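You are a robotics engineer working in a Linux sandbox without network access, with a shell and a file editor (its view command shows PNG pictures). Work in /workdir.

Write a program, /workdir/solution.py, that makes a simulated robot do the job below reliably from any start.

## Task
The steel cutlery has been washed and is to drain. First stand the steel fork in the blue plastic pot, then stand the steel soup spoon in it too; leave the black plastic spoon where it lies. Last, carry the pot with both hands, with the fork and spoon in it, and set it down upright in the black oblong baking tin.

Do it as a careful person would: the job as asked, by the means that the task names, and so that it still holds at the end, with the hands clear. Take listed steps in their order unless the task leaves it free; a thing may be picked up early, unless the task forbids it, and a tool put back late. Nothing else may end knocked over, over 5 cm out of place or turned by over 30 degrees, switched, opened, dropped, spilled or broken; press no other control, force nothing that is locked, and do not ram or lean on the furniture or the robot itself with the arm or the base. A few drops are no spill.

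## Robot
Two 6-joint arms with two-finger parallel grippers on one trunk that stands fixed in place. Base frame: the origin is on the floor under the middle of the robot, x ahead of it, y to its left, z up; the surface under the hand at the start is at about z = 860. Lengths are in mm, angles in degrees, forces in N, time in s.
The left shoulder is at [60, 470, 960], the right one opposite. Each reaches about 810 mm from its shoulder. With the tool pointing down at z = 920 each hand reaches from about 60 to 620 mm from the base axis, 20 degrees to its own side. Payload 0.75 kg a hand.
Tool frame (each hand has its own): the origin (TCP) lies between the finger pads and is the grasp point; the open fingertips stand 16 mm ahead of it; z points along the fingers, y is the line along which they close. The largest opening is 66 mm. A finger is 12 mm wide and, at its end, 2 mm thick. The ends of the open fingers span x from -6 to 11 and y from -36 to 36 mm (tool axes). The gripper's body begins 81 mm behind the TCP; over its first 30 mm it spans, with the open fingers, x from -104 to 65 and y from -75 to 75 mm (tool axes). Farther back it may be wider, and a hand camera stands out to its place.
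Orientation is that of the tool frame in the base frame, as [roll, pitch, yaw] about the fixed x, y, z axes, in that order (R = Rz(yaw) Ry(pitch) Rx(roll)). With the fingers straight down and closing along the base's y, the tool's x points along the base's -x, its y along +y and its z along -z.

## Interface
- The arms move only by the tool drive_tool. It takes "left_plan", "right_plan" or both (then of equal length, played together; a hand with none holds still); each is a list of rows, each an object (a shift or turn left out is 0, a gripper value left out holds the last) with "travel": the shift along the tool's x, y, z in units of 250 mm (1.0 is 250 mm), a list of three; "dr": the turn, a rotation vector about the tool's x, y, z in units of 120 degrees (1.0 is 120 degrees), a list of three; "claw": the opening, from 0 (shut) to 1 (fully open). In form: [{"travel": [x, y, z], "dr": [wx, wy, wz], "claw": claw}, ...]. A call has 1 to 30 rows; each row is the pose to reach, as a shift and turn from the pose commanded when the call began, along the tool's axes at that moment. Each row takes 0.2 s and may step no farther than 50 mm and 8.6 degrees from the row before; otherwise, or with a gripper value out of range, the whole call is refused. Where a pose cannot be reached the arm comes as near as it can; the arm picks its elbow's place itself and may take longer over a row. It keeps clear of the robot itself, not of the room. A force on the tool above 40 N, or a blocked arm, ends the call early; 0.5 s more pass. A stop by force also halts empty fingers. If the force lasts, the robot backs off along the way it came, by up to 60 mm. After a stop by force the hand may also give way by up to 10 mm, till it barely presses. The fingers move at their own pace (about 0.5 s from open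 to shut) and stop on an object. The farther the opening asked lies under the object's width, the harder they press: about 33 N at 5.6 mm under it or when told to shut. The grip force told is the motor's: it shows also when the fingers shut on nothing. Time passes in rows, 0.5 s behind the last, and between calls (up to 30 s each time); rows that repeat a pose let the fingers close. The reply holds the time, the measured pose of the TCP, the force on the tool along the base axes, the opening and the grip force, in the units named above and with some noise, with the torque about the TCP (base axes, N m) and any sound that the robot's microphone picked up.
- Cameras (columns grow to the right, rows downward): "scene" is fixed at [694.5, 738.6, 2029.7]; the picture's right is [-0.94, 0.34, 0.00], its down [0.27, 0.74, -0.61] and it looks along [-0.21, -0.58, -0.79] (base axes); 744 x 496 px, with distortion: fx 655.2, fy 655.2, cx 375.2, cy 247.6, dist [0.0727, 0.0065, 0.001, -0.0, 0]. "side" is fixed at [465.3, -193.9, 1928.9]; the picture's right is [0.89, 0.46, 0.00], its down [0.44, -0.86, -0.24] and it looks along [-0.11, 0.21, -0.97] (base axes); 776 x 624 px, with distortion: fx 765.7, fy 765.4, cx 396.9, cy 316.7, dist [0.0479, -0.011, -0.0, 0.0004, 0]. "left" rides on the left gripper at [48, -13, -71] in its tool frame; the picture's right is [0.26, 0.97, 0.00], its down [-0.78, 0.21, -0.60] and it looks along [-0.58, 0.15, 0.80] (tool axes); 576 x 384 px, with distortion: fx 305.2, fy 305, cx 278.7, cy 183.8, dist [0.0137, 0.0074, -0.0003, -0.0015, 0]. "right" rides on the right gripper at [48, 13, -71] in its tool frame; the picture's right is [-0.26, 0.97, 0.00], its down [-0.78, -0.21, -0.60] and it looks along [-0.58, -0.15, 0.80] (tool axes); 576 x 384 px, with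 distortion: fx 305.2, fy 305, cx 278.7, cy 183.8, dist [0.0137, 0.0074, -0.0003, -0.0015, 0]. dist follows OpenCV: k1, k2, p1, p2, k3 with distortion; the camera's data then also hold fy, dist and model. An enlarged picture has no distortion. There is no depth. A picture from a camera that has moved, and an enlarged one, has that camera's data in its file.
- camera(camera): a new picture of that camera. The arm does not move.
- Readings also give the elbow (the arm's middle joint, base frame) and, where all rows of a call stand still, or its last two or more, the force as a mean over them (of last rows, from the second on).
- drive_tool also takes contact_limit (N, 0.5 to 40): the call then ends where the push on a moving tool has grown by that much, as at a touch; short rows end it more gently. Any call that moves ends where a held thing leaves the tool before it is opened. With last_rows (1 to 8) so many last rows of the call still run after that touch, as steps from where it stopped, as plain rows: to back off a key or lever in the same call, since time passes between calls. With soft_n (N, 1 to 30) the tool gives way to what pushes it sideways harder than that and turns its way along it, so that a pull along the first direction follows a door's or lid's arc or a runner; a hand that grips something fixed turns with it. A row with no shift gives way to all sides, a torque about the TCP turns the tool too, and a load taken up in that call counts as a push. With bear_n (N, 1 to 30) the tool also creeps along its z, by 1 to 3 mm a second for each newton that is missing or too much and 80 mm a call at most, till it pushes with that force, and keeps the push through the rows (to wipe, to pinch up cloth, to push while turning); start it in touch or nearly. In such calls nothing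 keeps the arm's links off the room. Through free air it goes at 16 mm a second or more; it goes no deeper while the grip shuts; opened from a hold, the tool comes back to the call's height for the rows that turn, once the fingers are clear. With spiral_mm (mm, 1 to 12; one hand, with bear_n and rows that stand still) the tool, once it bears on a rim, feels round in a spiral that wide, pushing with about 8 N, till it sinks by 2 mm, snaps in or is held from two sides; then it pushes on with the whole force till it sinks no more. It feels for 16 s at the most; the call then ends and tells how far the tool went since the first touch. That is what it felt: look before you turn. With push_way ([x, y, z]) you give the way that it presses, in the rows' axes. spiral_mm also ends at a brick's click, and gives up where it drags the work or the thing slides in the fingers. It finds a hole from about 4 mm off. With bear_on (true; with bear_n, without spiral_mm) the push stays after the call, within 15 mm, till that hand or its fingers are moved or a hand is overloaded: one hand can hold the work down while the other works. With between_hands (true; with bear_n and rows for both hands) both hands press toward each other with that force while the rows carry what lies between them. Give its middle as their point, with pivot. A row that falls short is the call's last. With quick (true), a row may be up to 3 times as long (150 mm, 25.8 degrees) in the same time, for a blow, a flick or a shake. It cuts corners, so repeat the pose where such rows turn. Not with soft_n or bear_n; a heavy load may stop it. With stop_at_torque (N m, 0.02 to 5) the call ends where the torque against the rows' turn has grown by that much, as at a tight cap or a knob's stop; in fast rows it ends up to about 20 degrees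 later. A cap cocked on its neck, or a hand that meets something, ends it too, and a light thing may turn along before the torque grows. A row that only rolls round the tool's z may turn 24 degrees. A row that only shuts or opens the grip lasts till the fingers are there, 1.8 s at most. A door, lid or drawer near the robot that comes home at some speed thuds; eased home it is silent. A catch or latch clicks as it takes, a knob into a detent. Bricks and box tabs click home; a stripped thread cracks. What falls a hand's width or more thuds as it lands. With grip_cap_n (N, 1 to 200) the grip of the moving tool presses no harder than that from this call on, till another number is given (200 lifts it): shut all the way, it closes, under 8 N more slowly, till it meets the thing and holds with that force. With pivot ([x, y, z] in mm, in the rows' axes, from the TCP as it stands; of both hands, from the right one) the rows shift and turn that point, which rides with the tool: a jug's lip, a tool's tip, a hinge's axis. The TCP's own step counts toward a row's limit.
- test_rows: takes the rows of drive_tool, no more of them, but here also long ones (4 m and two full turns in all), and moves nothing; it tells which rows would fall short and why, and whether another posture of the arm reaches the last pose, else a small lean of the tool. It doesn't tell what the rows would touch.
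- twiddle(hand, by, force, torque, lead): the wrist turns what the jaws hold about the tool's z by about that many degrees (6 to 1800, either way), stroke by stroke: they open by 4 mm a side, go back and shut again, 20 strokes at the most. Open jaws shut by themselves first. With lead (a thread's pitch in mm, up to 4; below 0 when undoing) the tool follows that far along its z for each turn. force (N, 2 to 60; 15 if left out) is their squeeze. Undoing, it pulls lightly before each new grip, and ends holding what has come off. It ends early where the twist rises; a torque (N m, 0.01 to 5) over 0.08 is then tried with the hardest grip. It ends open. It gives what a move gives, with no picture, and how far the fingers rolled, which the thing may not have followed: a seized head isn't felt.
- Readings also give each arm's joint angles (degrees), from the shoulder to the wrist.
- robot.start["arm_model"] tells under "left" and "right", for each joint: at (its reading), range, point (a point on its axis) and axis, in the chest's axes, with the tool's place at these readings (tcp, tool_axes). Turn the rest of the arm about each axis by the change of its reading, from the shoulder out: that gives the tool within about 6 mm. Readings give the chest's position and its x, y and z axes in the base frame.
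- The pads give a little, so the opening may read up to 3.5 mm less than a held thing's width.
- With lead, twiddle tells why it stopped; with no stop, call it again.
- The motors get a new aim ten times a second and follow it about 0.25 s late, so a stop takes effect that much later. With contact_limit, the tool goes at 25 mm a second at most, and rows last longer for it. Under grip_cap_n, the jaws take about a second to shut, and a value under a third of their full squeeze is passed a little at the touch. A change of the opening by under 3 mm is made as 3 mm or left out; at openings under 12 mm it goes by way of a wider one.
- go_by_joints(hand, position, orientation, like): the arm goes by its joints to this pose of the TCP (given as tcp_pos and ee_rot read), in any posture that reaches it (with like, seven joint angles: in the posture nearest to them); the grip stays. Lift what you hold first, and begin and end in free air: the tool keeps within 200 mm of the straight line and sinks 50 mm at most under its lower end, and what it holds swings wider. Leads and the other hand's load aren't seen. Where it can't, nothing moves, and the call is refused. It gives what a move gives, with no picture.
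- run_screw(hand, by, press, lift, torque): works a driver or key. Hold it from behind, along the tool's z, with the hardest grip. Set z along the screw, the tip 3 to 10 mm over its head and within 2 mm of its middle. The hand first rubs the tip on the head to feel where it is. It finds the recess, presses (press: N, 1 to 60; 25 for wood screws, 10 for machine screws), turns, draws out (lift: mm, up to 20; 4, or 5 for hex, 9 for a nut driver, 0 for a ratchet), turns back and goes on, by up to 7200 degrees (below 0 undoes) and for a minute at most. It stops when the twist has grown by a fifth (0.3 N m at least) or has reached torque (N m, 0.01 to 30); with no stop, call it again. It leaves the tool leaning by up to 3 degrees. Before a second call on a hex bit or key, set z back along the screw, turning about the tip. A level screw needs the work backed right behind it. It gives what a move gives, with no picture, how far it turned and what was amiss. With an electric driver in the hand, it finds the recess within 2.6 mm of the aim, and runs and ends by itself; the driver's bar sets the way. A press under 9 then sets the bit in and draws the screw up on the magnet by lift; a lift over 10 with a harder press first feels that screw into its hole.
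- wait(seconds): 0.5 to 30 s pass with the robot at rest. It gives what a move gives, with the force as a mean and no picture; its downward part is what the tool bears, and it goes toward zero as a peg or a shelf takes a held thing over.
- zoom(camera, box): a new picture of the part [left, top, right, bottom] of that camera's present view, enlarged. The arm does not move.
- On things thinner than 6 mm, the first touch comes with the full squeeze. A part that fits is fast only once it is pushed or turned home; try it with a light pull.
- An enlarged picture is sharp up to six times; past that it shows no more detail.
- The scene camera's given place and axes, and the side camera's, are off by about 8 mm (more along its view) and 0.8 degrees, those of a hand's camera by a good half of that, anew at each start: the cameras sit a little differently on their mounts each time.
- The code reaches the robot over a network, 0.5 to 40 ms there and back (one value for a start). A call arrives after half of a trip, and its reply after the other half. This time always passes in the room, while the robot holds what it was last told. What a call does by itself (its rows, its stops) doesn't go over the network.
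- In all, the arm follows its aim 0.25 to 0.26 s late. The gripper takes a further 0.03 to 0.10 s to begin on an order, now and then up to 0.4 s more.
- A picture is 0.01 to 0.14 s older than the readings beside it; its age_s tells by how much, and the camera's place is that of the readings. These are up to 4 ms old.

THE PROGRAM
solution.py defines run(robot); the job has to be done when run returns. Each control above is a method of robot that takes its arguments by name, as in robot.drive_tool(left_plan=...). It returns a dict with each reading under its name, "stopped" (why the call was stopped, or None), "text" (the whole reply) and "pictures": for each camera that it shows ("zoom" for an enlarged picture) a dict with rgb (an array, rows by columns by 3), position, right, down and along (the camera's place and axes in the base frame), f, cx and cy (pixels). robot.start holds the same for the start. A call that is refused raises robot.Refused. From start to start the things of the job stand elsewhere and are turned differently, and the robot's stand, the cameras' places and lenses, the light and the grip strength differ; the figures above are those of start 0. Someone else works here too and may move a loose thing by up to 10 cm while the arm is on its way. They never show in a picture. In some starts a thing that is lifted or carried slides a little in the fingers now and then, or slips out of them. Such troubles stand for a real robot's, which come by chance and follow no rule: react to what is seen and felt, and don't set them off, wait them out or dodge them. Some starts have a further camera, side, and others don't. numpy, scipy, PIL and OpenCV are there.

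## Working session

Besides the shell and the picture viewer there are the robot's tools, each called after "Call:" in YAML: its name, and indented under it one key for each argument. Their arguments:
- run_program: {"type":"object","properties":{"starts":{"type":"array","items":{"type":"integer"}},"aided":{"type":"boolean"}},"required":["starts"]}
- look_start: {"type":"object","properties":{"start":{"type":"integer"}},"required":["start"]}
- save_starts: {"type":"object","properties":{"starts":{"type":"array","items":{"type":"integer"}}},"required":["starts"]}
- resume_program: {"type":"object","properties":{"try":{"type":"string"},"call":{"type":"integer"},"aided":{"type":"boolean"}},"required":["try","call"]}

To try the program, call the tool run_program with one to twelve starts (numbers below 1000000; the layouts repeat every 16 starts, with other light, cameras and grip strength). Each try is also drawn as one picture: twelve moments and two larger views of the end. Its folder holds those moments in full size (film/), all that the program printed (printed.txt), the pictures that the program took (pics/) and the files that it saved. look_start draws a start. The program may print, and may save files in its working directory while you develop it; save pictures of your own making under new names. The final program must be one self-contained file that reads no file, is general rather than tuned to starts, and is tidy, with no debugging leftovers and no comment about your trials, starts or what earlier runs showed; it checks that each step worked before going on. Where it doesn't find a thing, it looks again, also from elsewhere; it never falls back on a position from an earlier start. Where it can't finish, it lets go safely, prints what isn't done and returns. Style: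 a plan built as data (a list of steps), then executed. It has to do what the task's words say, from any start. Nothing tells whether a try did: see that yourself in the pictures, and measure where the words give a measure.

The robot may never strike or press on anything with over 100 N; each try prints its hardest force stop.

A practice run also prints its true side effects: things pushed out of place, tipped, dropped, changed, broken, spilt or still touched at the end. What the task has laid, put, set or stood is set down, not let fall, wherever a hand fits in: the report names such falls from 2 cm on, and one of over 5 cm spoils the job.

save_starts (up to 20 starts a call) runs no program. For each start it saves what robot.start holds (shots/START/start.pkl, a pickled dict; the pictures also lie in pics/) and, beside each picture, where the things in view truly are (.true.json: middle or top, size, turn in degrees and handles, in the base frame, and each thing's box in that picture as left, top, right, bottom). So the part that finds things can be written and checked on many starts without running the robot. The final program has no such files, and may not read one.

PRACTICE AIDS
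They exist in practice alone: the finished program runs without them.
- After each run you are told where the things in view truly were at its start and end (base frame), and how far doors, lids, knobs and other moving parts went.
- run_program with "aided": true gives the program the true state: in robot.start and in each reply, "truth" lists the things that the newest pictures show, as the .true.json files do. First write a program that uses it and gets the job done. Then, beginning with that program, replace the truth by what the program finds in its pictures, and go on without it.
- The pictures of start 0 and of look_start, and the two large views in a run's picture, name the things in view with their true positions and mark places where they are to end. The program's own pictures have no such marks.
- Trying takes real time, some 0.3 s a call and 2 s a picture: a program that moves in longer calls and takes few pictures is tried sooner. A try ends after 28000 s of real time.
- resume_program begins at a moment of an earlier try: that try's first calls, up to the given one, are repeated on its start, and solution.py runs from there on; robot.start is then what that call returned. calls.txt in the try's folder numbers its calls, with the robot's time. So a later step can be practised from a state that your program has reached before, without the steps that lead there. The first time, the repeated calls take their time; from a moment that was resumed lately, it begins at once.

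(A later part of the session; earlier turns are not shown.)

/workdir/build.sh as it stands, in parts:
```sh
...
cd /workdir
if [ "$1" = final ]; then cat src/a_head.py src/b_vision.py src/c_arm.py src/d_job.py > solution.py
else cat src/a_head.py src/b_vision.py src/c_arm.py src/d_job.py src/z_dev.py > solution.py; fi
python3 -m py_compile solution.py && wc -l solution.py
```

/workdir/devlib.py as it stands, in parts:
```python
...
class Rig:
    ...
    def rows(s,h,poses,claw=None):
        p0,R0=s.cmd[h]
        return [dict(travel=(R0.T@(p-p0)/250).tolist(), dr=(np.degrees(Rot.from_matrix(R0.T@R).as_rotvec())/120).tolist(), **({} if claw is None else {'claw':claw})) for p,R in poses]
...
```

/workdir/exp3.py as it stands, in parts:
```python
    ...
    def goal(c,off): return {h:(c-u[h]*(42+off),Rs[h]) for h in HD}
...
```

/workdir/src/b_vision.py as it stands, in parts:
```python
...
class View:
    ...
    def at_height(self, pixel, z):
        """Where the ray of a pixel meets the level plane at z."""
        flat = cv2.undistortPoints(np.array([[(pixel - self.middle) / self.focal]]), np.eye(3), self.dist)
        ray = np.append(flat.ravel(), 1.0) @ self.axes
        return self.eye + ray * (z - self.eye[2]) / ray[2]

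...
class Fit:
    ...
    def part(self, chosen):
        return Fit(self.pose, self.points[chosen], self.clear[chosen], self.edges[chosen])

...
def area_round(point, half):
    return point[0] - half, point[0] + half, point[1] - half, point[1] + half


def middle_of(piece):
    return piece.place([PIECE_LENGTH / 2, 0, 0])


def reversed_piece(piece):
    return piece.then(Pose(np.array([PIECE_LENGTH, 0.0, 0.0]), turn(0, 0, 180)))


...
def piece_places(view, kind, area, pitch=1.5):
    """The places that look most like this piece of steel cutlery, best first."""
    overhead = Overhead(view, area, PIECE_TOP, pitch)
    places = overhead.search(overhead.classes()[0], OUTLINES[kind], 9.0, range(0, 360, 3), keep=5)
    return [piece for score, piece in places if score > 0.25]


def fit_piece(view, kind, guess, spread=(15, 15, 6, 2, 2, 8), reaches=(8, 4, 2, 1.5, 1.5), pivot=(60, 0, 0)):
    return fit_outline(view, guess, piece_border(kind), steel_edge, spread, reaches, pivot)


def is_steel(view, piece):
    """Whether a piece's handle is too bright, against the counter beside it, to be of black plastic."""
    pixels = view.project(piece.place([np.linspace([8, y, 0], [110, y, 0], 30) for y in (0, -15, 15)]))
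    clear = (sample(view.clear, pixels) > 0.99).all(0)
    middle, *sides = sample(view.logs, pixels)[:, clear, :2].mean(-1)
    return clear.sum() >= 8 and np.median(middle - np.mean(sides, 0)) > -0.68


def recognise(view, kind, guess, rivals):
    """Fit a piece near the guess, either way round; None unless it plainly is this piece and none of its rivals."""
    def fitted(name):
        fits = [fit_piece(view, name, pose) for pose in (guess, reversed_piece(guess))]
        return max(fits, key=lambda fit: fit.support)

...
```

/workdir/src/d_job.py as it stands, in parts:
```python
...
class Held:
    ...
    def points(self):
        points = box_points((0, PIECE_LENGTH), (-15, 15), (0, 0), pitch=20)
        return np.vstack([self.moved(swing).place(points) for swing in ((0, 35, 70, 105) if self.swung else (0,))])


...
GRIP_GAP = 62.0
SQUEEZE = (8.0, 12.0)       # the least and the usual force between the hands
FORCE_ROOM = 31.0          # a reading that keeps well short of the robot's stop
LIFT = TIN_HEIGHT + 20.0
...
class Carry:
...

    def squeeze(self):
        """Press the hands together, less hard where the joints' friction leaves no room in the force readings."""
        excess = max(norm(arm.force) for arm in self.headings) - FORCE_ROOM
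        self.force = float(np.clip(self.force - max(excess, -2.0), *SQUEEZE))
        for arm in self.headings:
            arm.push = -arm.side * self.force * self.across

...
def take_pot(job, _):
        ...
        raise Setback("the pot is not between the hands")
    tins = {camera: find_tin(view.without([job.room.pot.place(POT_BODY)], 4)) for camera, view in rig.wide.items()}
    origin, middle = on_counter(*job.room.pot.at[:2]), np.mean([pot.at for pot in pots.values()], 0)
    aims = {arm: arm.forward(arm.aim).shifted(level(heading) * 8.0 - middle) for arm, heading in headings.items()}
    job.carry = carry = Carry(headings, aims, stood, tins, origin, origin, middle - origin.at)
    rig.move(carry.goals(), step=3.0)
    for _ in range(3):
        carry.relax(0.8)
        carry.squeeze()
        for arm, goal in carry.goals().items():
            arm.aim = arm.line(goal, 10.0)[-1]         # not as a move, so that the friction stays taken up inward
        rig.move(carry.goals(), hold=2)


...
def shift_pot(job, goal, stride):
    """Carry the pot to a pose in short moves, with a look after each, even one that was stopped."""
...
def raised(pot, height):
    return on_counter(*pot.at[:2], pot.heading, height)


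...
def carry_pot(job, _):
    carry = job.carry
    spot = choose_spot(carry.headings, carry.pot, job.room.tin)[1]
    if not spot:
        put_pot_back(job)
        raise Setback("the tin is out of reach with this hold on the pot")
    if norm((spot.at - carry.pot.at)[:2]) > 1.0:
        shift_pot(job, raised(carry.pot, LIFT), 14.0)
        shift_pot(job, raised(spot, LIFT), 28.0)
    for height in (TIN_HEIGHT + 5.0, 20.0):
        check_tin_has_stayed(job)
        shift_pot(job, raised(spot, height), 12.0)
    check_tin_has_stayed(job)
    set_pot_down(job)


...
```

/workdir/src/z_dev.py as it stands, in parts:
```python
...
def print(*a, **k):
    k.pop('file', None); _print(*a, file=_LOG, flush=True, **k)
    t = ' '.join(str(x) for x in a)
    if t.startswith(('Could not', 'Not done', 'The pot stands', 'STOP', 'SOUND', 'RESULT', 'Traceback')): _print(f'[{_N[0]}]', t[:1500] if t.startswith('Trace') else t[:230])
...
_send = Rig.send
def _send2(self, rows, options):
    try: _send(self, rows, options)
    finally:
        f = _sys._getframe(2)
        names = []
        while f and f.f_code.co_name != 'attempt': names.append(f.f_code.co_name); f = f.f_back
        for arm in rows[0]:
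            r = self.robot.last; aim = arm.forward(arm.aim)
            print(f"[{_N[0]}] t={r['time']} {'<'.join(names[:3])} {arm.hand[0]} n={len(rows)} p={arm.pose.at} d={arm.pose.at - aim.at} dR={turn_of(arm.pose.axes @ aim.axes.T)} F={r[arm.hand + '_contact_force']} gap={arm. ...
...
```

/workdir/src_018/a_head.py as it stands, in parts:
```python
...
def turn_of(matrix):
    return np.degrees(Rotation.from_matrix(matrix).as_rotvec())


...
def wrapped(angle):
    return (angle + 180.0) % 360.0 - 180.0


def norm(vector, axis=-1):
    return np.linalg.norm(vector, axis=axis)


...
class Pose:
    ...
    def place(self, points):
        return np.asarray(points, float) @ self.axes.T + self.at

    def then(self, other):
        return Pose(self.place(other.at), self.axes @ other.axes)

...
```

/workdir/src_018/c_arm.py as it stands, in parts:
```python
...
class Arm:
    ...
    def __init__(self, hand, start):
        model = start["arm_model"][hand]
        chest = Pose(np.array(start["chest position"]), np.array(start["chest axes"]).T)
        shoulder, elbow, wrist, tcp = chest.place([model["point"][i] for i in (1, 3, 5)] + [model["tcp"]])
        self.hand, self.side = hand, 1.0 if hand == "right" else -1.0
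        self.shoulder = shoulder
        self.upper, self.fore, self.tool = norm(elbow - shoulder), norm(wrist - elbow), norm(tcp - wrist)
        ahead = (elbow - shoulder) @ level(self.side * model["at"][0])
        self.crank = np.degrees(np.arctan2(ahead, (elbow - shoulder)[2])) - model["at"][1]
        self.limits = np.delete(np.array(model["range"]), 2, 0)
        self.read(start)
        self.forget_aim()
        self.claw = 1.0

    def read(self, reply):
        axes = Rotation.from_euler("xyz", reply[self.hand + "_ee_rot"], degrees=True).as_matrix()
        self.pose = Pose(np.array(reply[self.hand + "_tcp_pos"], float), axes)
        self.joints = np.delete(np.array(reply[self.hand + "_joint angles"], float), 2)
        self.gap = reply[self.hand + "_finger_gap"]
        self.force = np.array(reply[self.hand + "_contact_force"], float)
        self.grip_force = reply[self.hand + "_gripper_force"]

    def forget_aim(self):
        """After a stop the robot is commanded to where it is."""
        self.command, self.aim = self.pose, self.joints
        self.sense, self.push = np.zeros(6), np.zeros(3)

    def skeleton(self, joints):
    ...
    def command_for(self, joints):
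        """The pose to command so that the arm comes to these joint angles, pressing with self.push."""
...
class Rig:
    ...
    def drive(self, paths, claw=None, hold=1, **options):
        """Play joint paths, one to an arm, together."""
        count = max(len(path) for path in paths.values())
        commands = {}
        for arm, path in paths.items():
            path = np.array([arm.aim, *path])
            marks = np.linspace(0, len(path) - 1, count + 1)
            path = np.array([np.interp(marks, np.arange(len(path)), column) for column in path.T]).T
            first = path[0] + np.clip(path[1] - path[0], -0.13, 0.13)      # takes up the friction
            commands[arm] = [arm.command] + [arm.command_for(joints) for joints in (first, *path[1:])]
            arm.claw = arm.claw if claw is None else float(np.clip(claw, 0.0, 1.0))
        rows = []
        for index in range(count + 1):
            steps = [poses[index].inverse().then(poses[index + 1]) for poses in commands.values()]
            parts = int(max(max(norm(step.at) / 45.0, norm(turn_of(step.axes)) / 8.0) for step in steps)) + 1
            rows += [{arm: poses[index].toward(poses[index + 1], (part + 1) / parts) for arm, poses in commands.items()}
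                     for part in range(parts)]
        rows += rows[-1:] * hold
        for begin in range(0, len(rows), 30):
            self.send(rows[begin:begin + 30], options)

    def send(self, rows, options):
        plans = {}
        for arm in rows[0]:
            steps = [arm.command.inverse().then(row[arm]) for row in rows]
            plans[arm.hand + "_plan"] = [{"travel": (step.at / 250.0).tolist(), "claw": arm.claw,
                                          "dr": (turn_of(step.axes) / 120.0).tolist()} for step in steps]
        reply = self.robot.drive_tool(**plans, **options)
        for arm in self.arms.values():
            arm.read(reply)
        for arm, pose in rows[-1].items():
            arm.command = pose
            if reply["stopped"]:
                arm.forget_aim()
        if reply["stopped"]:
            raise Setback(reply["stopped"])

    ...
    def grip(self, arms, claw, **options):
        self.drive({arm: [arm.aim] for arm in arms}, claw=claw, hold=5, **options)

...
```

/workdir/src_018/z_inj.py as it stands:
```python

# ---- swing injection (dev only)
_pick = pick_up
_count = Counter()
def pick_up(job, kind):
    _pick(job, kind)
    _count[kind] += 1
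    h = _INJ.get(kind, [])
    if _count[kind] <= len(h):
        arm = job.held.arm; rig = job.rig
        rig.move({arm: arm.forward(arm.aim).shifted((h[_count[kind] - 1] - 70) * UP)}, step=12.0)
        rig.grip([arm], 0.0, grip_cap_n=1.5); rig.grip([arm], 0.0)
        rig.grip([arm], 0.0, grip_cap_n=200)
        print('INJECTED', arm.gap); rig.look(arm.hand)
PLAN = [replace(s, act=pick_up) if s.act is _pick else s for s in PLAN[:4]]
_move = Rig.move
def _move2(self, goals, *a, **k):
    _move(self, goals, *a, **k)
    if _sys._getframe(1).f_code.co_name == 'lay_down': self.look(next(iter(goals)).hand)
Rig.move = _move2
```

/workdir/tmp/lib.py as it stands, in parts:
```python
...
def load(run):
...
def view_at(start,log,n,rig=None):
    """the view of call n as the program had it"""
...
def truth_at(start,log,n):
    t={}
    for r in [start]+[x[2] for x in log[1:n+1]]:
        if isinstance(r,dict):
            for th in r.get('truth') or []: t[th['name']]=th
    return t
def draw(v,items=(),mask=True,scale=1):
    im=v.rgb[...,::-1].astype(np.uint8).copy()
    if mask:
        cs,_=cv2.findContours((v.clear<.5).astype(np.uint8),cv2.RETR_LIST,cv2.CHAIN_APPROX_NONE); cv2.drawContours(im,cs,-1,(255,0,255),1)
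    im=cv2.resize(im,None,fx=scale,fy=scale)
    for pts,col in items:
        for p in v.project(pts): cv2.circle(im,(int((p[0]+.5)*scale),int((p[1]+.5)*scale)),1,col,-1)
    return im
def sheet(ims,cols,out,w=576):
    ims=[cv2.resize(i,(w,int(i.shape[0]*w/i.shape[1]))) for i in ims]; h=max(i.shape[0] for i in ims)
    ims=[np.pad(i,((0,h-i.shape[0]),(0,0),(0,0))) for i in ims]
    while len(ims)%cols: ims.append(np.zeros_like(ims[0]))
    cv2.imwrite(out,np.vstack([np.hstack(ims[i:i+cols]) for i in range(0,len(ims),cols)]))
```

View /workdir/tmp/a.png

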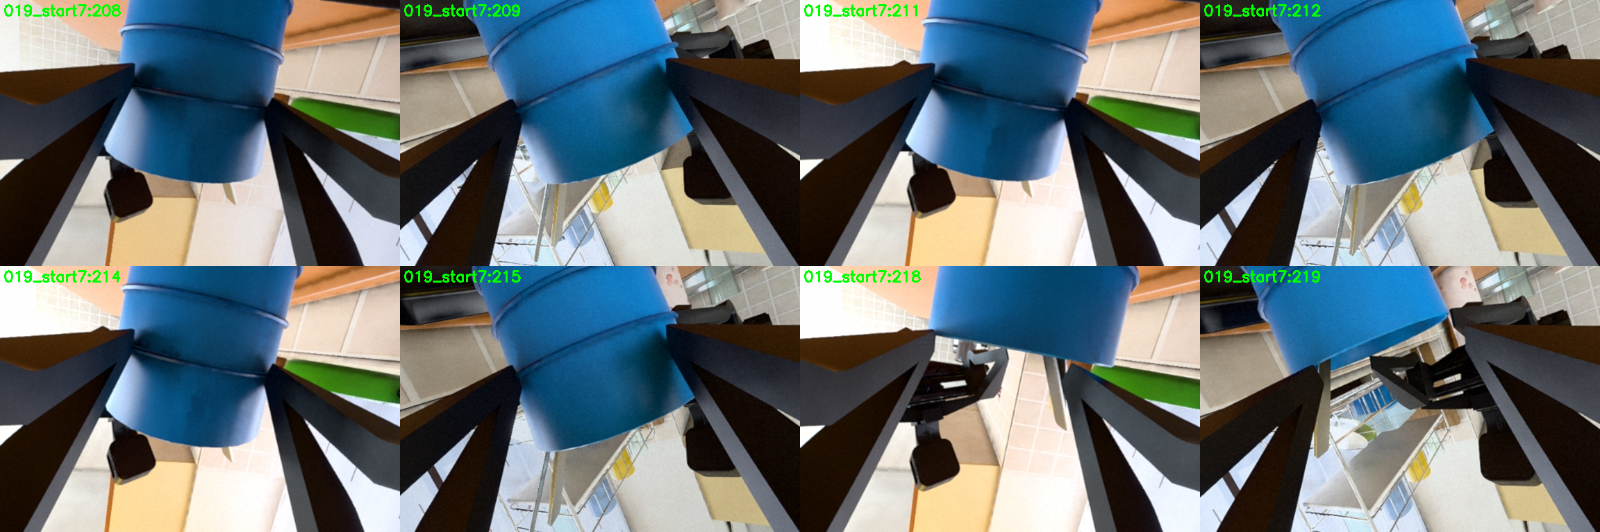

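```bash
cd /workdir && python3 - <<'P'
def rep(a,b):
    global s
    assert s.count(a)==1,(s.count(a),a)
    s=s.replace(a,b)
p='src/d_job.py'; s=open(p).read()
rep("SQUEEZE = (8.0, 12.0)       # the least and the usual force between the hands\nFORCE_ROOM = 31.0  ","SQUEEZE = (12.0, 17.0)     # the least and the usual force between the hands\nFORCE_ROOM = 30.0  ")
rep('''    def squeeze(self):
        """Press the hands together, less hard where the joints' friction leaves no room in the force readings."""
        excess = max(norm(arm.force) for arm in self.headings) - FORCE_ROOM
        self.force = float(np.clip(self.force - max(excess, -2.0), *SQUEEZE))
''','''    def squeeze(self, reaching=False):
        """Press the hands together; less hard when reaching so far that friction fills the force readings."""
        excess = max(norm(arm.force) for arm in self.headings) - FORCE_ROOM
        self.force = float(np.clip(self.force - max(excess, -2.0), *SQUEEZE)) if reaching else SQUEEZE[1]
''')
rep('''        carry.squeeze()
        try:''','''        carry.squeeze(reaching=norm((goal.at - begin.at)[:2]) > 1.0)
        try:''')
rep('''        shift_pot(job, raised(carry.pot, LIFT), 14.0)
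        shift_pot(job, raised(spot, LIFT), 28.0)
''','''        if carry.height < LIFT - 1.0:
            shift_pot(job, raised(carry.pot, LIFT), 14.0)
        shift_pot(job, raised(spot, LIFT), 28.0)
''')
open(p,'w').write(s)
p='src/c_arm.py'; s=open(p).read()
rep('''        self.forget_aim()
        self.claw = 1.0
''','''        self.forget_aim()
''')
rep('''        """After a stop the robot is commanded to where it is."""
        self.command, self.aim = self.pose, self.joints
        self.sense, self.push = np.zeros(6), np.zeros(3)
''','''        """After a stop the robot holds the arm where it is, against gravity alone."""
        self.aim, self.sense, self.push = self.joints, np.zeros(6), np.zeros(3)
        self.command = self.command_for(self.joints)
''')
rep('''            arm.claw = arm.claw if claw is None else float(np.clip(claw, 0.0, 1.0))
''','')
rep("self.send(rows[begin:begin + 30], options)","self.send(rows[begin:begin + 30], {} if claw is None else {\"claw\": claw}, options)")
rep("def send(self, rows, options):","def send(self, rows, fingers, options):")
rep('''            plans[arm.hand + "_plan"] = [{"travel": (step.at / 250.0).tolist(), "claw": arm.claw,
                                          "dr": (turn_of(step.axes) / 120.0).tolist()} for step in steps]''','''            plans[arm.hand + "_plan"] = [{"travel": (step.at / 250.0).tolist(),
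                                          "dr": (turn_of(step.axes) / 120.0).tolist(), **fingers} for step in steps]''')
open(p,'w').write(s)
p='src/z_dev.py'; s=open(p).read()
rep("def _send2(self, rows, options):\n    try: _send(self, rows, options)","def _send2(self, rows, *a):\n    try: _send(self, rows, *a)")
open(p,'w').write(s)
P
grep -n "options" src/c_arm.py src/d_job.py | grep -v "options.append\|options =\|sorted(options\|cheapest(options\|options, "; grep -n "contact_limit\|grip_cap\|soft_n" src/*.py; grep -n "claw" src/z_inj.py
cat > tmp/rc2.py <<'P'
import sys,re; sys.path.insert(0,'/workdir/tmp')
from lib import *
NAME={'fork':'fork','spoon':'soup spoon'}
def recog2(view, kind, guess, rivals):
    def fitted(name):
        fits = [fit_piece(view, name, pose.then(Pose(np.array([x, 0.0, 0.0]))))
                for pose, x in product((guess, reversed_piece(guess)), (0.0, -10.0, 10.0))]
        return max(fits, key=lambda fit: fit.support)
    fit = fitted(kind)
    handle, end = (fit.part(fit.points[:, 0] < length) for length in (NECK, 3.0))
    plain = fit.good(0.5, 0.77) and handle.good(0.5, 0.9) and (end.seen < 0.5 or end.support > 0.5)
    rs=[fitted(r).support for r in rivals]
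    ok= plain and is_steel(view, fit.pose) and all(r < fit.support - 0.04 for r in rs)
    return (fit.pose if ok else None),f'{fit.support:.2f} h{handle.support:.2f} e{end.support:.2f} r{np.round(rs,2)*100}'
C=Counter()
for d in sorted(glob.glob('runs/01[25689]_*'))[int(sys.argv[1])::2]:
    run=os.path.basename(d); start,log=load(run)
    calls={}
    for l in open(d+'/trace.txt'):
        m=re.match(r"\s*\[(\d+)\] recognise \['(\w+)'\]",l)
        if m: calls[int(m[1])]=m[2]
    for n,kind in calls.items():
        v,rig=view_at(start,log,n); t=truth_at(start,log,n)
        hand=log[n][1]['camera'] in HANDS
        mid=v.at_height(np.array(v.clear.shape[::-1])/2,865)
        if hand: mid=np.array(t[NAME[kind]]['centre'])
        for g in piece_places(v,kind,area_round(mid,170))[:2]:
            c=middle_of(g); T=t[NAME[kind]]
            real=norm((c-T['centre'])[:2])<45 and T['centre'][2]<880
            riv=[k for k in OUTLINES if k!=kind]
            a=recognise(v,kind,g,riv); b,why=recog2(v,kind,g,riv)
            for tag,r in (('old',a),('new',b)):
                good=r is not None and real and abs(wrapped(r.heading-T['yaw']))<15
                C[tag,'hand' if hand else 'zoom','hit' if good else 'FALSE' if r is not None else 'miss' if real else 'rej']+=1
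            if (real and b is None) or (not real and b is not None): print(run,n,kind,real,a is not None,why,flush=True)
for k in sorted(C): print(k,C[k])
P
(python3 tmp/rc2.py 0 > tmp/o0 & python3 tmp/rc2.py 1 > tmp/o1; wait); cat tmp/o0 tmp/o1
```

```text
src/c_arm.py:195:    def drive(self, paths, claw=None, hold=1, **options):
src/c_arm.py:213:            self.send(rows[begin:begin + 30], {} if claw is None else {"claw": claw}, options)
src/c_arm.py:215:    def send(self, rows, fingers, options):
src/c_arm.py:221:        reply = self.robot.drive_tool(**plans, **options)
src/c_arm.py:231:    def move(self, goals, step=25.0, **options):
src/c_arm.py:233:        self.drive({arm: arm.line(goal, step) for arm, goal in goals.items()}, **options)
src/c_arm.py:235:    def settle(self, goals, step=15.0, within=2.0, **options):
src/c_arm.py:237:        self.move(goals, step, **options)
src/c_arm.py:244:    def grip(self, arms, claw, **options):
src/c_arm.py:245:        self.drive({arm: [arm.aim] for arm in arms}, claw=claw, hold=5, **options)
src/c_arm.py:269:    def rise(self, arm, height, **options):
src/c_arm.py:275:            self.move({arm: goal}, **options)
src/c_arm.py:306:    def travel(self, arm, goal, room, load=(), **options):
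src/c_arm.py:314:        self.drive({arm: path}, **options)
src/z_inj.py:12:        rig.grip([arm], 0.0, grip_cap_n=1.5); rig.grip([arm], 0.0)
src/z_inj.py:13:        rig.grip([arm], 0.0, grip_cap_n=200)
```

```bash
cd /workdir && ls -la tmp/o0 tmp/o1; grep -m2 recognise runs/019_start19/trace.txt
```

```text
-rw-r--r-- 1 agent agent 0 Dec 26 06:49 tmp/o0
-rw-r--r-- 1 agent agent 0 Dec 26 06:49 tmp/o1
   [9] recognise  ['fork'] -> <[330.2  39.2 861.8] h105 t1.3>
   [12] recognise  ['fork'] -> <[351.8  38.3 869. ] h100 t1.9>
```

```bash
cd /workdir && sed -i 's/recognise \\\[/recognise +\\[/' tmp/rc2.py && export OMP_NUM_THREADS=1 OPENBLAS_NUM_THREADS=1 && (python3 tmp/rc2.py 0 > tmp/o0 & python3 tmp/rc2.py 1 > tmp/o1; wait); cat tmp/o0 tmp/o1
```

```text
Still running in the background as job /tmp/bash_jobs.1000/75dcd47f66a8 (pid 6474).
```

```bash
cd /workdir && cat tmp/o0 tmp/o1
```

```text
015_start10 9 fork False False 0.84 h1.00 e1.00 r[78.]
015_start10 73 spoon True False 0.65 h0.85 e0.00 r[70.]
015_start12 78 spoon False False 1.00 h1.00 e1.00 r[74.]
016_start0 55 fork True False 0.58 h0.75 e1.00 r[88.]
016_start0 210 spoon True False 0.57 h0.79 e0.00 r[62.]
016_start0 294 spoon True False 0.66 h0.91 e0.00 r[67.]
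018_start14 76 spoon True False 0.68 h0.84 e0.00 r[63.]
018_start7 7 fork True False 0.68 h0.82 e0.00 r[61.]
019_start7 7 fork True False 0.69 h0.84 e0.00 r[60.]
('new', 'hand', 'FALSE') 2
('new', 'hand', 'hit') 29
('new', 'hand', 'miss') 2
('new', 'hand', 'rej') 23
('new', 'zoom', 'hit') 36
('new', 'zoom', 'miss') 5
('new', 'zoom', 'rej') 233
('old', 'hand', 'hit') 27
('old', 'hand', 'miss') 4
('old', 'hand', 'rej') 25
('old', 'zoom', 'hit') 36
('old', 'zoom', 'miss') 5
('old', 'zoom', 'rej') 233
012_start7 7 fork True False 0.68 h0.82 e0.00 r[60.]
015_start11 9 fork True False 0.70 h0.82 e0.50 r[64.]
015_start13 10 fork True False 0.73 h0.74 e0.00 r[56.]
015_start13 10 fork True False 0.43 h0.58 e0.33 r[54.]
015_start6 12 fork True False 0.80 h0.90 e0.00 r[74.]
015_start6 51 fork True False 0.87 h1.00 e0.00 r[51.]
015_start6 125 spoon True False 0.70 h0.89 e0.00 r[70.]
016_start12 231 spoon False False 1.00 h1.00 e1.00 r[75.]
016_start12 303 spoon True False 0.89 h0.83 e1.00 r[60.]
016_start12 380 spoon False False 0.90 h0.97 e0.67 r[73.]
018_start15 112 spoon True False 0.93 h0.94 e0.22 r[70.]
019_start19 255 spoon False False 1.00 h1.00 e1.00 r[74.]
019_start24 79 spoon True False 0.63 h0.85 e0.00 r[82.]
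('new', 'hand', 'FALSE') 2
('new', 'hand', 'hit') 36
('new', 'hand', 'miss') 4
('new', 'hand', 'rej') 28
('new', 'zoom', 'FALSE') 1
('new', 'zoom', 'hit') 33
('new', 'zoom', 'miss') 6
('new', 'zoom', 'rej') 224
('old', 'hand', 'hit') 31
('old', 'hand', 'miss') 9
('old', 'hand', 'rej') 30
('old', 'zoom', 'hit') 33
('old', 'zoom', 'miss') 6
('old', 'zoom', 'rej') 225
```

```bash
cd /workdir && cat > tmp/rc3.py <<'P'
import sys,re; sys.path.insert(0,'/workdir/tmp')
from lib import *
NAME={'fork':'fork','spoon':'soup spoon'}
ims=[]
for run,n,kind in [('015_start10',9,'fork'),('015_start12',78,'spoon'),('016_start12',380,'spoon'),('015_start6',51,'fork'),('018_start15',112,'spoon'),('016_start12',303,'spoon')]:
    start,log=load(run); v,rig=view_at(start,log,n); t=truth_at(start,log,n); T=t[NAME[kind]]
    hand=log[n][1]['camera'] in HANDS
    mid=np.array(T['centre']) if hand else v.at_height(np.array(v.clear.shape[::-1])/2,865)
    items=[]
    for g,col in zip(piece_places(v,kind,area_round(mid,170))[:2],((0,255,0),(0,0,255))):
        fits = [fit_piece(v, kind, pose.then(Pose(np.array([x, 0.0, 0.0])))) for pose, x in product((g, reversed_piece(g)), (0.0, -10.0, 10.0))]
        f=max(fits,key=lambda f:f.support); print(run,n,middle_of(f.pose),f'{f.pose.heading:.0f} {f.support:.2f}',T['centre'],T['yaw'])
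        items.append((f.pose.place(f.points[f.edges>0]),col))
    ims.append(draw(v,items))
sheet(ims,3,'tmp/a.png',520)
P
python3 tmp/rc3.py
```

```text
015_start10 9 [293.2 187.5 874.6] -91 0.98 [303.0, 180.0, 863.0] -90.0
015_start10 9 [293.4 191.1 868.3] -91 0.84 [303.0, 180.0, 863.0] -90.0
015_start12 78 [276.  -62.8 866.4] -111 1.00 [271.0, -64.0, 863.0] -112.0
015_start12 78 [276.  -63.  865.8] -111 1.00 [271.0, -64.0, 863.0] -112.0
016_start12 380 [299.2 -16.2 871.1] -61 1.00 [303.0, -20.0, 863.0] -61.0
016_start12 380 [295.7 -14.4 863.6] -61 0.90 [303.0, -20.0, 863.0] -61.0
015_start6 51 [235.6 124.1 863.5] 92 0.87 [238.0, 130.0, 864.0] 88.0
018_start15 112 [236.4  56.5 860.7] 77 1.00 [244.0, 46.0, 863.0] 77.0
018_start15 112 [236.   55.9 859.6] 77 0.93 [244.0, 46.0, 863.0] 77.0
016_start12 303 [338.1 269.7 873.9] 19 0.89 [338.0, 267.0, 863.0] 19.0
016_start12 303 [463.8 315.8 872.5] -158 0.55 [338.0, 267.0, 863.0] 19.0
```

View /workdir/tmp/a.png

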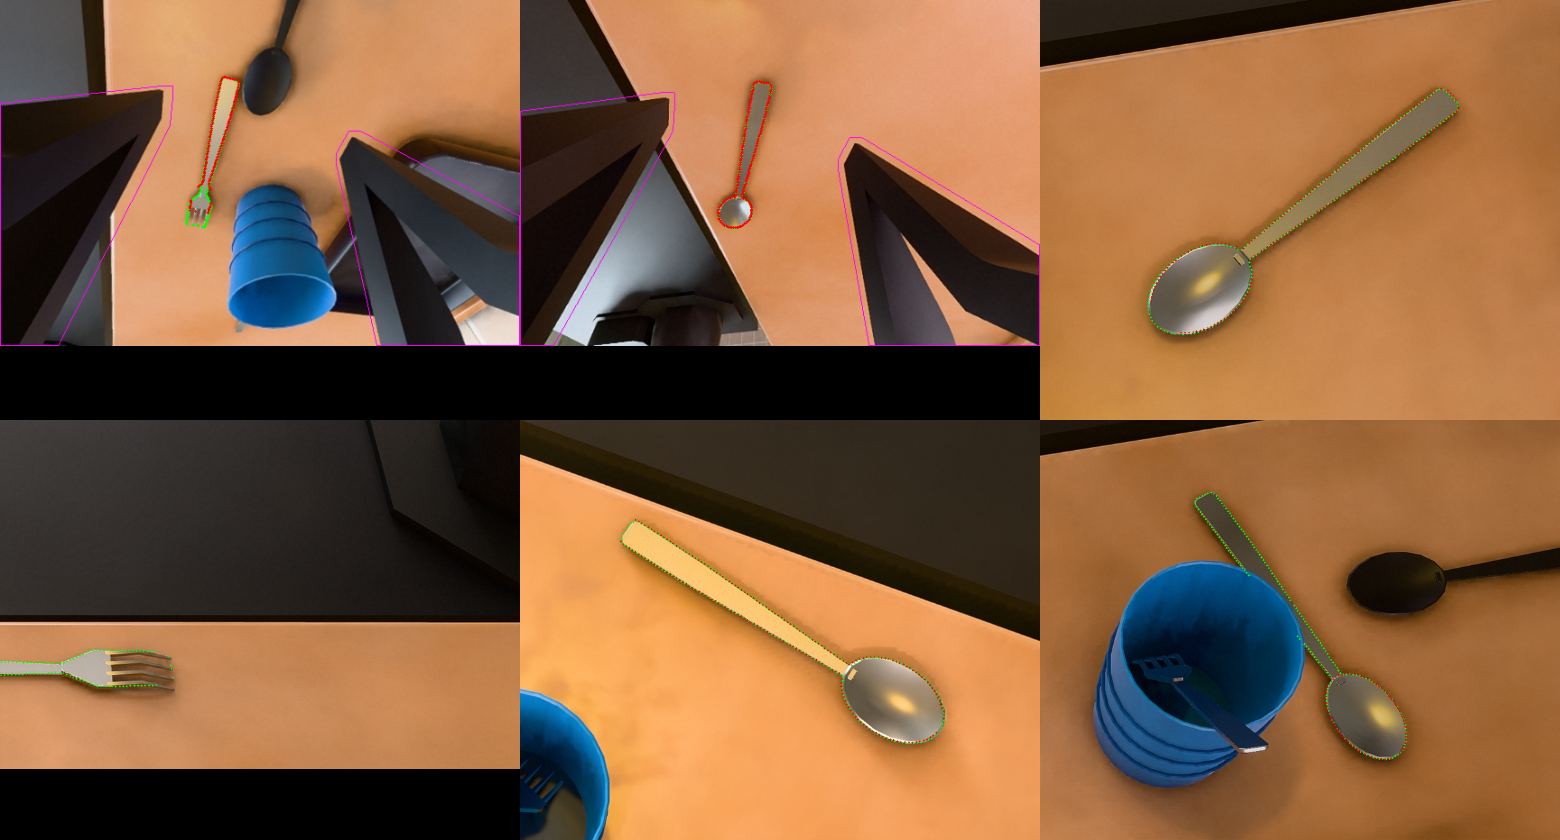

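```bash
cd /workdir && python3 - <<'P'
def rep(a,b):
    global s
    assert s.count(a)==1,(s.count(a),a)
    s=s.replace(a,b)
p='src/b_vision.py'; s=open(p).read()
rep('''        fits = [fit_piece(view, name, pose) for pose in (guess, reversed_piece(guess))]
''','''        fits = [fit_piece(view, name, pose.then(Pose(np.array([x, 0.0, 0.0]))))
                for pose, x in product((guess, reversed_piece(guess)), (0.0, -10.0, 10.0))]
''')
open(p,'w').write(s)
p='src/c_arm.py'; s=open(p).read()
rep("def drive(self, paths, claw=None, hold=1, **options):","def drive(self, paths, claw=None, hold=1):")
rep('{} if claw is None else {"claw": claw}, options)','{} if claw is None else {"claw": claw})')
rep("def send(self, rows, fingers, options):","def send(self, rows, fingers):")
rep("drive_tool(**plans, **options)","drive_tool(**plans)")
rep("def grip(self, arms, claw, **options):","def grip(self, arms, claw):")
rep("claw=claw, hold=5, **options)","claw=claw, hold=5)")
open(p,'w').write(s)
P
./build.sh
```

```text
1799 solution.py
```

Call:
run_program:
  starts: [3,7,19,24,23,40]
  aided: true

```text
start 3: the program ran to its end; ended at 434 s after 335 calls; force stops 0; side effects: none; picture: runs/023_start3/film.png
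truly, at the start (base frame, mm): fork middle [309.0, 127.0, 863.0], turned 104.0 degrees; cutlery pot middle [302.0, -37.0, 918.0], turned -100.0 degrees; soup spoon middle [366.0, -187.0, 863.0], turned -35.0 degrees; pie tin middle [646.0, -33.0, 877.0], turned 78.0 degrees; salad spoon middle [380.0, 300.0, 863.0], turned -90.0 degrees
truly, at the end (base frame, mm): fork middle [612.0, -25.0, 945.0], turned 175.0 degrees; cutlery pot middle [592.0, -21.0, 922.0], turned -124.0 degrees; soup spoon middle [583.0, -39.0, 946.0], turned 83.0 degrees; pie tin middle [646.0, -33.0, 877.0], turned 78.0 degrees; salad spoon middle [380.0, 300.0, 863.0], turned -90.0 degrees
truly, parts that move: utensil drawer slides from 0 (shut) to 351 (open) mm: 0 at the start, 0 to 0 on the way, 0 at the end
[99] STOP time: 144.6 | left_tcp_pos: [119.4, 332.1, 1074.3] | left_ee_rot: [179.9, 0.2, 113.1] | left_contact_force: [-1.5, -1.2, 2.9] | left_wrist_torque: [0.32, 0.1, 0.03] | left_finger_gap: 66.0 | left_gripper_force: 0.0 | left_joi
[99] Could not stand the spoon in the pot: stopped in row 5 (right hand): the held thing left the tool; the commanded pose is now the measured one.
[100] Could not stand the spoon in the pot: the spoon is not in the hand.
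[212] STOP time: 299.0 | left_tcp_pos: [274.3, 0.5, 1023.9] | left_ee_rot: [-179.0, 65.5, 111.4] | left_contact_force: [1.3, 1.5, -0.6] | left_wrist_torque: [-0.22, 0.1, -0.13] | left_finger_gap: 61.0 | left_gripper_force: 2.2 | left_jo
[214] Could not lift the pot: stopped in row 4 (left hand): the held thing left the tool; the commanded pose is now the measured one.
[228] Could not set the pot down in the tin: the pot is no longer between the hands.
[238] Could not see the pot stand in the tin: it stands elsewhere.
[335] The pot stands in the tin with the fork and the spoon in it.

start 7: the program ran to its end; ended at 1056 s after 577 calls; force stops 1, the hardest at 40 N; side effects: cutlery pot tipped; picture: runs/023_start7/film.png
truly, at the start (base frame, mm): fork middle [281.0, 168.0, 863.0], turned -171.0 degrees; cutlery pot middle [353.0, 50.0, 918.0], turned -90.0 degrees; soup spoon middle [319.0, -172.0, 863.0], turned -15.0 degrees; pie tin middle [596.0, 170.0, 877.0], turned -67.0 degrees; salad spoon middle [323.0, 350.0, 863.0], turned -90.0 degrees
truly, at the end (base frame, mm): fork middle [542.0, 158.0, 876.0], turned -75.0 degrees; cutlery pot middle [540.0, 108.0, 908.0], turned -160.0 degrees; soup spoon middle [524.0, 168.0, 874.0], turned -82.0 degrees; pie tin middle [593.0, 168.0, 877.0], turned -68.0 degrees; salad spoon middle [323.0, 350.0, 863.0], turned -90.0 degrees
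truly, parts that move: utensil drawer slides from 0 (shut) to 351 (open) mm: 0 at the start, 0 to 0 on the way, 0 at the end; cutlery drawer slides from 0 (shut) to 351 (open) mm: 0 at the start, 0 to 0 on the way, 0 at the end; towel drawer slides from 0 (shut) to 351 (open) mm: 0 at the start, 0 to 0 on the way, 0 at the end
[15] Could not pick up the fork: the fork is no longer under the hand.
[240] STOP time: 293.3 | left_tcp_pos: [556.8, 125.0, 968.8] | left_ee_rot: [177.4, 66.1, 92.8] | left_contact_force: [-2.6, 2.1, -1.0] | left_wrist_torque: [-0.11, -0.02, 0.1] | left_finger_gap: 62.2 | left_gripper_force: 1.2 | left_jo
[242] Could not set the pot down in the tin: stopped in row 7 (right hand): the force on the tool passed its limit at 40 N (the readings are from after the stop); the commanded pose is now the measured one.
[261] Could not set the pot down in the tin: the pot is no longer between the hands.
[291] Could not see the pot stand in the tin: cannot find the pot.
[313] Could not see the pot stand in the tin: cannot find the pot.
[335] Could not see the pot stand in the tin: cannot find the pot.
[357] Could not see the pot stand in the tin: cannot find the pot.
[379] Could not see the pot stand in the tin: cannot find the pot.
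[401] Could not see the pot stand in the tin: cannot find the pot.
[423] Could not see the pot stand in the tin: cannot find the pot.
[445] Could not see the pot stand in the tin: cannot find the pot.
[467] Could not see the pot stand in the tin: cannot find the pot.
[489] Could not see the pot stand in the tin: cannot find the pot.
[511] Could not see the pot stand in the tin: cannot find the pot.
[533] Could not see the pot stand in the tin: cannot find the pot.
[555] Could not see the pot stand in the tin: cannot find the pot.
[577] Could not see the pot stand in the tin: cannot find the pot.
[577] Not done: see the pot stand in the tin.

start 19: the program ran to its end; ended at 425 s after 355 calls; force stops 0; side effects: none; picture: runs/023_start19/film.png
truly, at the start (base frame, mm): fork middle [309.0, 127.0, 863.0], turned 104.0 degrees; cutlery pot middle [302.0, -37.0, 918.0], turned -100.0 degrees; soup spoon middle [366.0, -187.0, 863.0], turned -35.0 degrees; pie tin middle [646.0, -33.0, 877.0], turned 78.0 degrees; salad spoon middle [380.0, 300.0, 863.0], turned -90.0 degrees
truly, at the end (base frame, mm): fork middle [601.0, -48.0, 946.0], turned -150.0 degrees; cutlery pot middle [580.0, -54.0, 922.0], turned -79.0 degrees; soup spoon middle [593.0, -39.0, 947.0], turned -154.0 degrees; pie tin middle [646.0, -33.0, 877.0], turned 78.0 degrees; salad spoon middle [380.0, 300.0, 863.0], turned -90.0 degrees
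truly, parts that move: utensil drawer slides from 0 (shut) to 351 (open) mm: 0 at the start, 0 to 0 on the way, 0 at the end
[73] Could not stand the fork in the pot: this grip on the fork will not do.
[90] Could not pick up the fork: the fork is no longer under the hand.
[355] The pot stands in the tin with the fork and the spoon in it.

start 24: the program ran to its end; ended at 498 s after 405 calls; force stops 5, the hardest at 40 N; side effects: none; picture: runs/023_start24/film.png
truly, at the start (base frame, mm): fork middle [279.0, 193.0, 863.0], turned 173.0 degrees; cutlery pot middle [388.0, 50.0, 918.0], turned -90.0 degrees; soup spoon middle [350.0, -149.0, 863.0], turned 88.0 degrees; pie tin middle [597.0, 175.0, 877.0], turned -88.0 degrees; salad spoon middle [358.0, 350.0, 863.0], turned -90.0 degrees
truly, at the end (base frame, mm): fork middle [560.0, 170.0, 945.0], turned 174.0 degrees; cutlery pot middle [539.0, 169.0, 922.0], turned -67.0 degrees; soup spoon middle [553.0, 172.0, 950.0], turned -140.0 degrees; pie tin middle [597.0, 175.0, 877.0], turned -88.0 degrees; salad spoon middle [358.0, 350.0, 863.0], turned -90.0 degrees
truly, parts that move: cutlery drawer slides from 0 (shut) to 351 (open) mm: 0 at the start, 0 to 0 on the way, 0 at the end
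e pot down in the tin: stopped in row 6 (left hand): the held thing left the tool; the commanded pose is now the measured one.
[371] STOP time: 459.9 | left_tcp_pos: [541.5, 124.0, 1003.1] | left_ee_rot: [175.7, 67.0, 85.4] | left_contact_force: [-9.4, 5.6, -1.3] | left_wrist_torque: [-0.06, -0.02, 0.16] | left_finger_gap: 59.8 | left_gripper_force: 1.7 | left_
[373] Could not set the pot down in the tin: stopped in row 5 (right hand): the force on the tool passed its limit at 40 N (the readings are from after the stop); the commanded pose is now the measured one.
[375] STOP time: 461.8 | left_tcp_pos: [540.0, 121.5, 1005.7] | left_ee_rot: [176.2, 67.7, 85.8] | left_contact_force: [-8.3, 4.3, -1.0] | left_wrist_torque: [-0.1, 0.01, 0.09] | left_finger_gap: 59.5 | left_gripper_force: 1.4 | left_jo
[377] Could not set the pot down in the tin: stopped in row 6 (right hand): the force on the tool passed its limit at 40 N (the readings are from after the stop); the commanded pose is now the measured one.
[379] STOP time: 464.1 | left_tcp_pos: [538.5, 118.8, 1009.7] | left_ee_rot: [175.4, 68.3, 85.0] | left_contact_force: [-13.0, 6.5, -1.3] | left_wrist_torque: [-0.12, -0.01, -0.02] | left_finger_gap: 59.8 | left_gripper_force: 1.7 | lef
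[381] Could not set the pot down in the tin: stopped in row 8 (right hand): the force on the tool passed its limit at 40 N (the readings are from after the stop); the commanded pose is now the measured one.
[383] STOP time: 466.2 | left_tcp_pos: [533.4, 111.7, 1013.7] | left_ee_rot: [176.3, 69.3, 85.2] | left_contact_force: [-7.7, 4.0, -1.1] | left_wrist_torque: [-0.1, 0.02, 0.05] | left_finger_gap: 62.3 | left_gripper_force: 0.5 | left_jo
[385] Could not set the pot down in the tin: stopped in row 7 (right hand): the force on the tool passed its limit at 40 N (the readings are from after the stop); the commanded pose is now the measured one.
[387] STOP time: 469.4 | left_tcp_pos: [525.6, 110.0, 1024.9] | left_ee_rot: [175.3, 69.6, 83.3] | left_contact_force: [5.9, -0.6, 2.0] | left_wrist_torque: [0.11, 0.07, -0.23] | left_finger_gap: 62.0 | left_gripper_force: 0.1 | left_jo
[389] Could not set the pot down in the tin: stopped in row 12 (right hand): the force on the tool passed its limit at 40 N (the readings are from after the stop); the commanded pose is now the measured one.
[395] Could not set the pot down in the tin: the pot is no longer between the hands.
[405] The pot stands in the tin with the fork and the spoon in it.

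start 23: the program ran to its end; ended at 1070 s after 612 calls; force stops 1, the hardest at 40 N; side effects: cutlery pot tipped; picture: runs/023_start23/film.png
truly, at the start (base frame, mm): fork middle [281.0, 168.0, 863.0], turned -171.0 degrees; cutlery pot middle [353.0, 50.0, 918.0], turned -90.0 degrees; soup spoon middle [319.0, -172.0, 863.0], turned -15.0 degrees; pie tin middle [596.0, 170.0, 877.0], turned -67.0 degrees; salad spoon middle [323.0, 350.0, 863.0], turned -90.0 degrees
truly, at the end (base frame, mm): fork middle [517.0, 187.0, 871.0], turned -43.0 degrees; cutlery pot middle [549.0, 157.0, 907.0], turned 36.0 degrees; soup spoon middle [504.0, 171.0, 887.0], turned -39.0 degrees; pie tin middle [596.0, 170.0, 877.0], turned -67.0 degrees; salad spoon middle [323.0, 350.0, 863.0], turned -90.0 degrees
truly, parts that move: cutlery drawer slides from 0 (shut) to 351 (open) mm: 0 at the start, 0 to 0 on the way, 0 at the end; utensil drawer slides from 0 (shut) to 351 (open) mm: 0 at the start, 0 to 0 on the way, 0 at the end
[31] STOP time: 48.6 | left_tcp_pos: [337.1, 186.0, 943.9] | left_ee_rot: [-179.9, 29.5, 21.0] | left_contact_force: [-6.9, 3.9, -2.8] | left_wrist_torque: [-0.12, -0.4, 0.13] | left_finger_gap: 0.0 | left_gripper_force: 22.8 | left_jo
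[31] Could not pick up the fork: stopped in row 7 (left hand): the held thing left the tool; the commanded pose is now the measured one.
[32] Could not stand the fork in the pot: the fork is not in the hand.
[273] STOP time: 316.4 | left_tcp_pos: [561.0, 142.7, 961.2] | left_ee_rot: [177.0, 66.0, 92.5] | left_contact_force: [-0.8, 1.2, -1.0] | left_wrist_torque: [0.01, -0.04, 0.23] | left_finger_gap: 61.8 | left_gripper_force: 0.6 | left_jo
[275] Could not set the pot down in the tin: stopped in row 6 (right hand): the force on the tool passed its limit at 40 N (the readings are from after the stop); the commanded pose is now the measured one.
[296] Could not set the pot down in the tin: the pot is no longer between the hands.
[326] Could not see the pot stand in the tin: cannot find the pot.
[348] Could not see the pot stand in the tin: cannot find the pot.
[370] Could not see the pot stand in the tin: cannot find the pot.
[392] Could not see the pot stand in the tin: cannot find the pot.
[414] Could not see the pot stand in the tin: cannot find the pot.
[436] Could not see the pot stand in the tin: cannot find the pot.
[458] Could not see the pot stand in the tin: cannot find the pot.
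[480] Could not see the pot stand in the tin: cannot find the pot.
[502] Could not see the pot stand in the tin: cannot find the pot.
[524] Could not see the pot stand in the tin: cannot find the pot.
[546] Could not see the pot stand in the tin: cannot find the pot.
[568] Could not see the pot stand in the tin: cannot find the pot.
[590] Could not see the pot stand in the tin: cannot find the pot.
[612] Could not see the pot stand in the tin: cannot find the pot.
[612] Not done: see the pot stand in the tin.

start 40: the program ran to its end; ended at 1317 s after 668 calls; force stops 0; side effects: cutlery pot tipped; picture: runs/023_start40/film.png
truly, at the start (base frame, mm): fork middle [279.0, 193.0, 863.0], turned 173.0 degrees; cutlery pot middle [388.0, 50.0, 918.0], turned -90.0 degrees; soup spoon middle [350.0, -149.0, 863.0], turned 88.0 degrees; pie tin middle [597.0, 175.0, 877.0], turned -88.0 degrees; salad spoon middle [358.0, 350.0, 863.0], turned -90.0 degrees; drinking bottle cap middle [600.0, 510.0, 1077.0], turned -90.0 degrees
truly, at the end (base frame, mm): fork middle [560.0, 67.0, 889.0], turned 104.0 degrees; cutlery pot middle [534.0, 106.0, 907.0], turned -4.0 degrees; soup spoon middle [541.0, 61.0, 892.0], turned 101.0 degrees; pie tin middle [597.0, 175.0, 877.0], turned -88.0 degrees; salad spoon middle [358.0, 350.0, 863.0], turned -90.0 degrees
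truly, parts that move: cutlery drawer slides from 0 (shut) to 351 (open) mm: 0 at the start, 0 to 0 on the way, 0 at the end
[228] STOP time: 261.1 | left_tcp_pos: [537.5, 127.8, 1001.6] | left_ee_rot: [177.7, 65.6, 92.2] | left_contact_force: [-7.7, 5.0, -1.5] | left_wrist_torque: [-0.08, 0.02, -0.02] | left_finger_gap: 62.6 | left_gripper_force: 1.9 | left_
[230] Could not set the pot down in the tin: stopped in row 1 (right hand): the held thing left the tool; the commanded pose is now the measured one.
[235] STOP time: 265.8 | left_tcp_pos: [514.6, 91.8, 1008.4] | left_ee_rot: [178.3, 66.1, 90.1] | left_contact_force: [-2.6, 1.6, -1.0] | left_wrist_torque: [-0.08, -0.01, 0.13] | left_finger_gap: 62.1 | left_gripper_force: 0.1 | left_j
[239] Could not set the pot down in the tin: the pot is no longer between the hands.
[269] Could not see the pot stand in the tin: cannot find the pot.
[288] Could not see the pot stand in the tin: it stands elsewhere.
[315] Could not take the pot in both hands: the pot is not before the left hand.
[345] Could not take the pot in both hands: cannot find the pot.
[372] Could not take the pot in both hands: the pot is not before the left hand.
[408] Could not take the pot in both hands: the pot is not before the left hand.
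[444] Could not take the pot in both hands: the pot is not before the left hand.
[474] Could not take the pot in both hands: cannot find the pot.
[496] Could not take the pot in both hands: cannot find the pot.
[523] Could not take the pot in both hands: the pot is not before the left hand.
[553] Could not take the pot in both hands: cannot find the pot.
[575] Could not take the pot in both hands: cannot find the pot.
[597] Could not take the pot in both hands: cannot find the pot.
[624] Could not take the pot in both hands: the pot is not before the left hand.
[660] Could not take the pot in both hands: the pot is not before the left hand.
[668] Not done: take the pot in both hands; lift the pot; set the pot down in the tin; see the pot stand in the tin.
```

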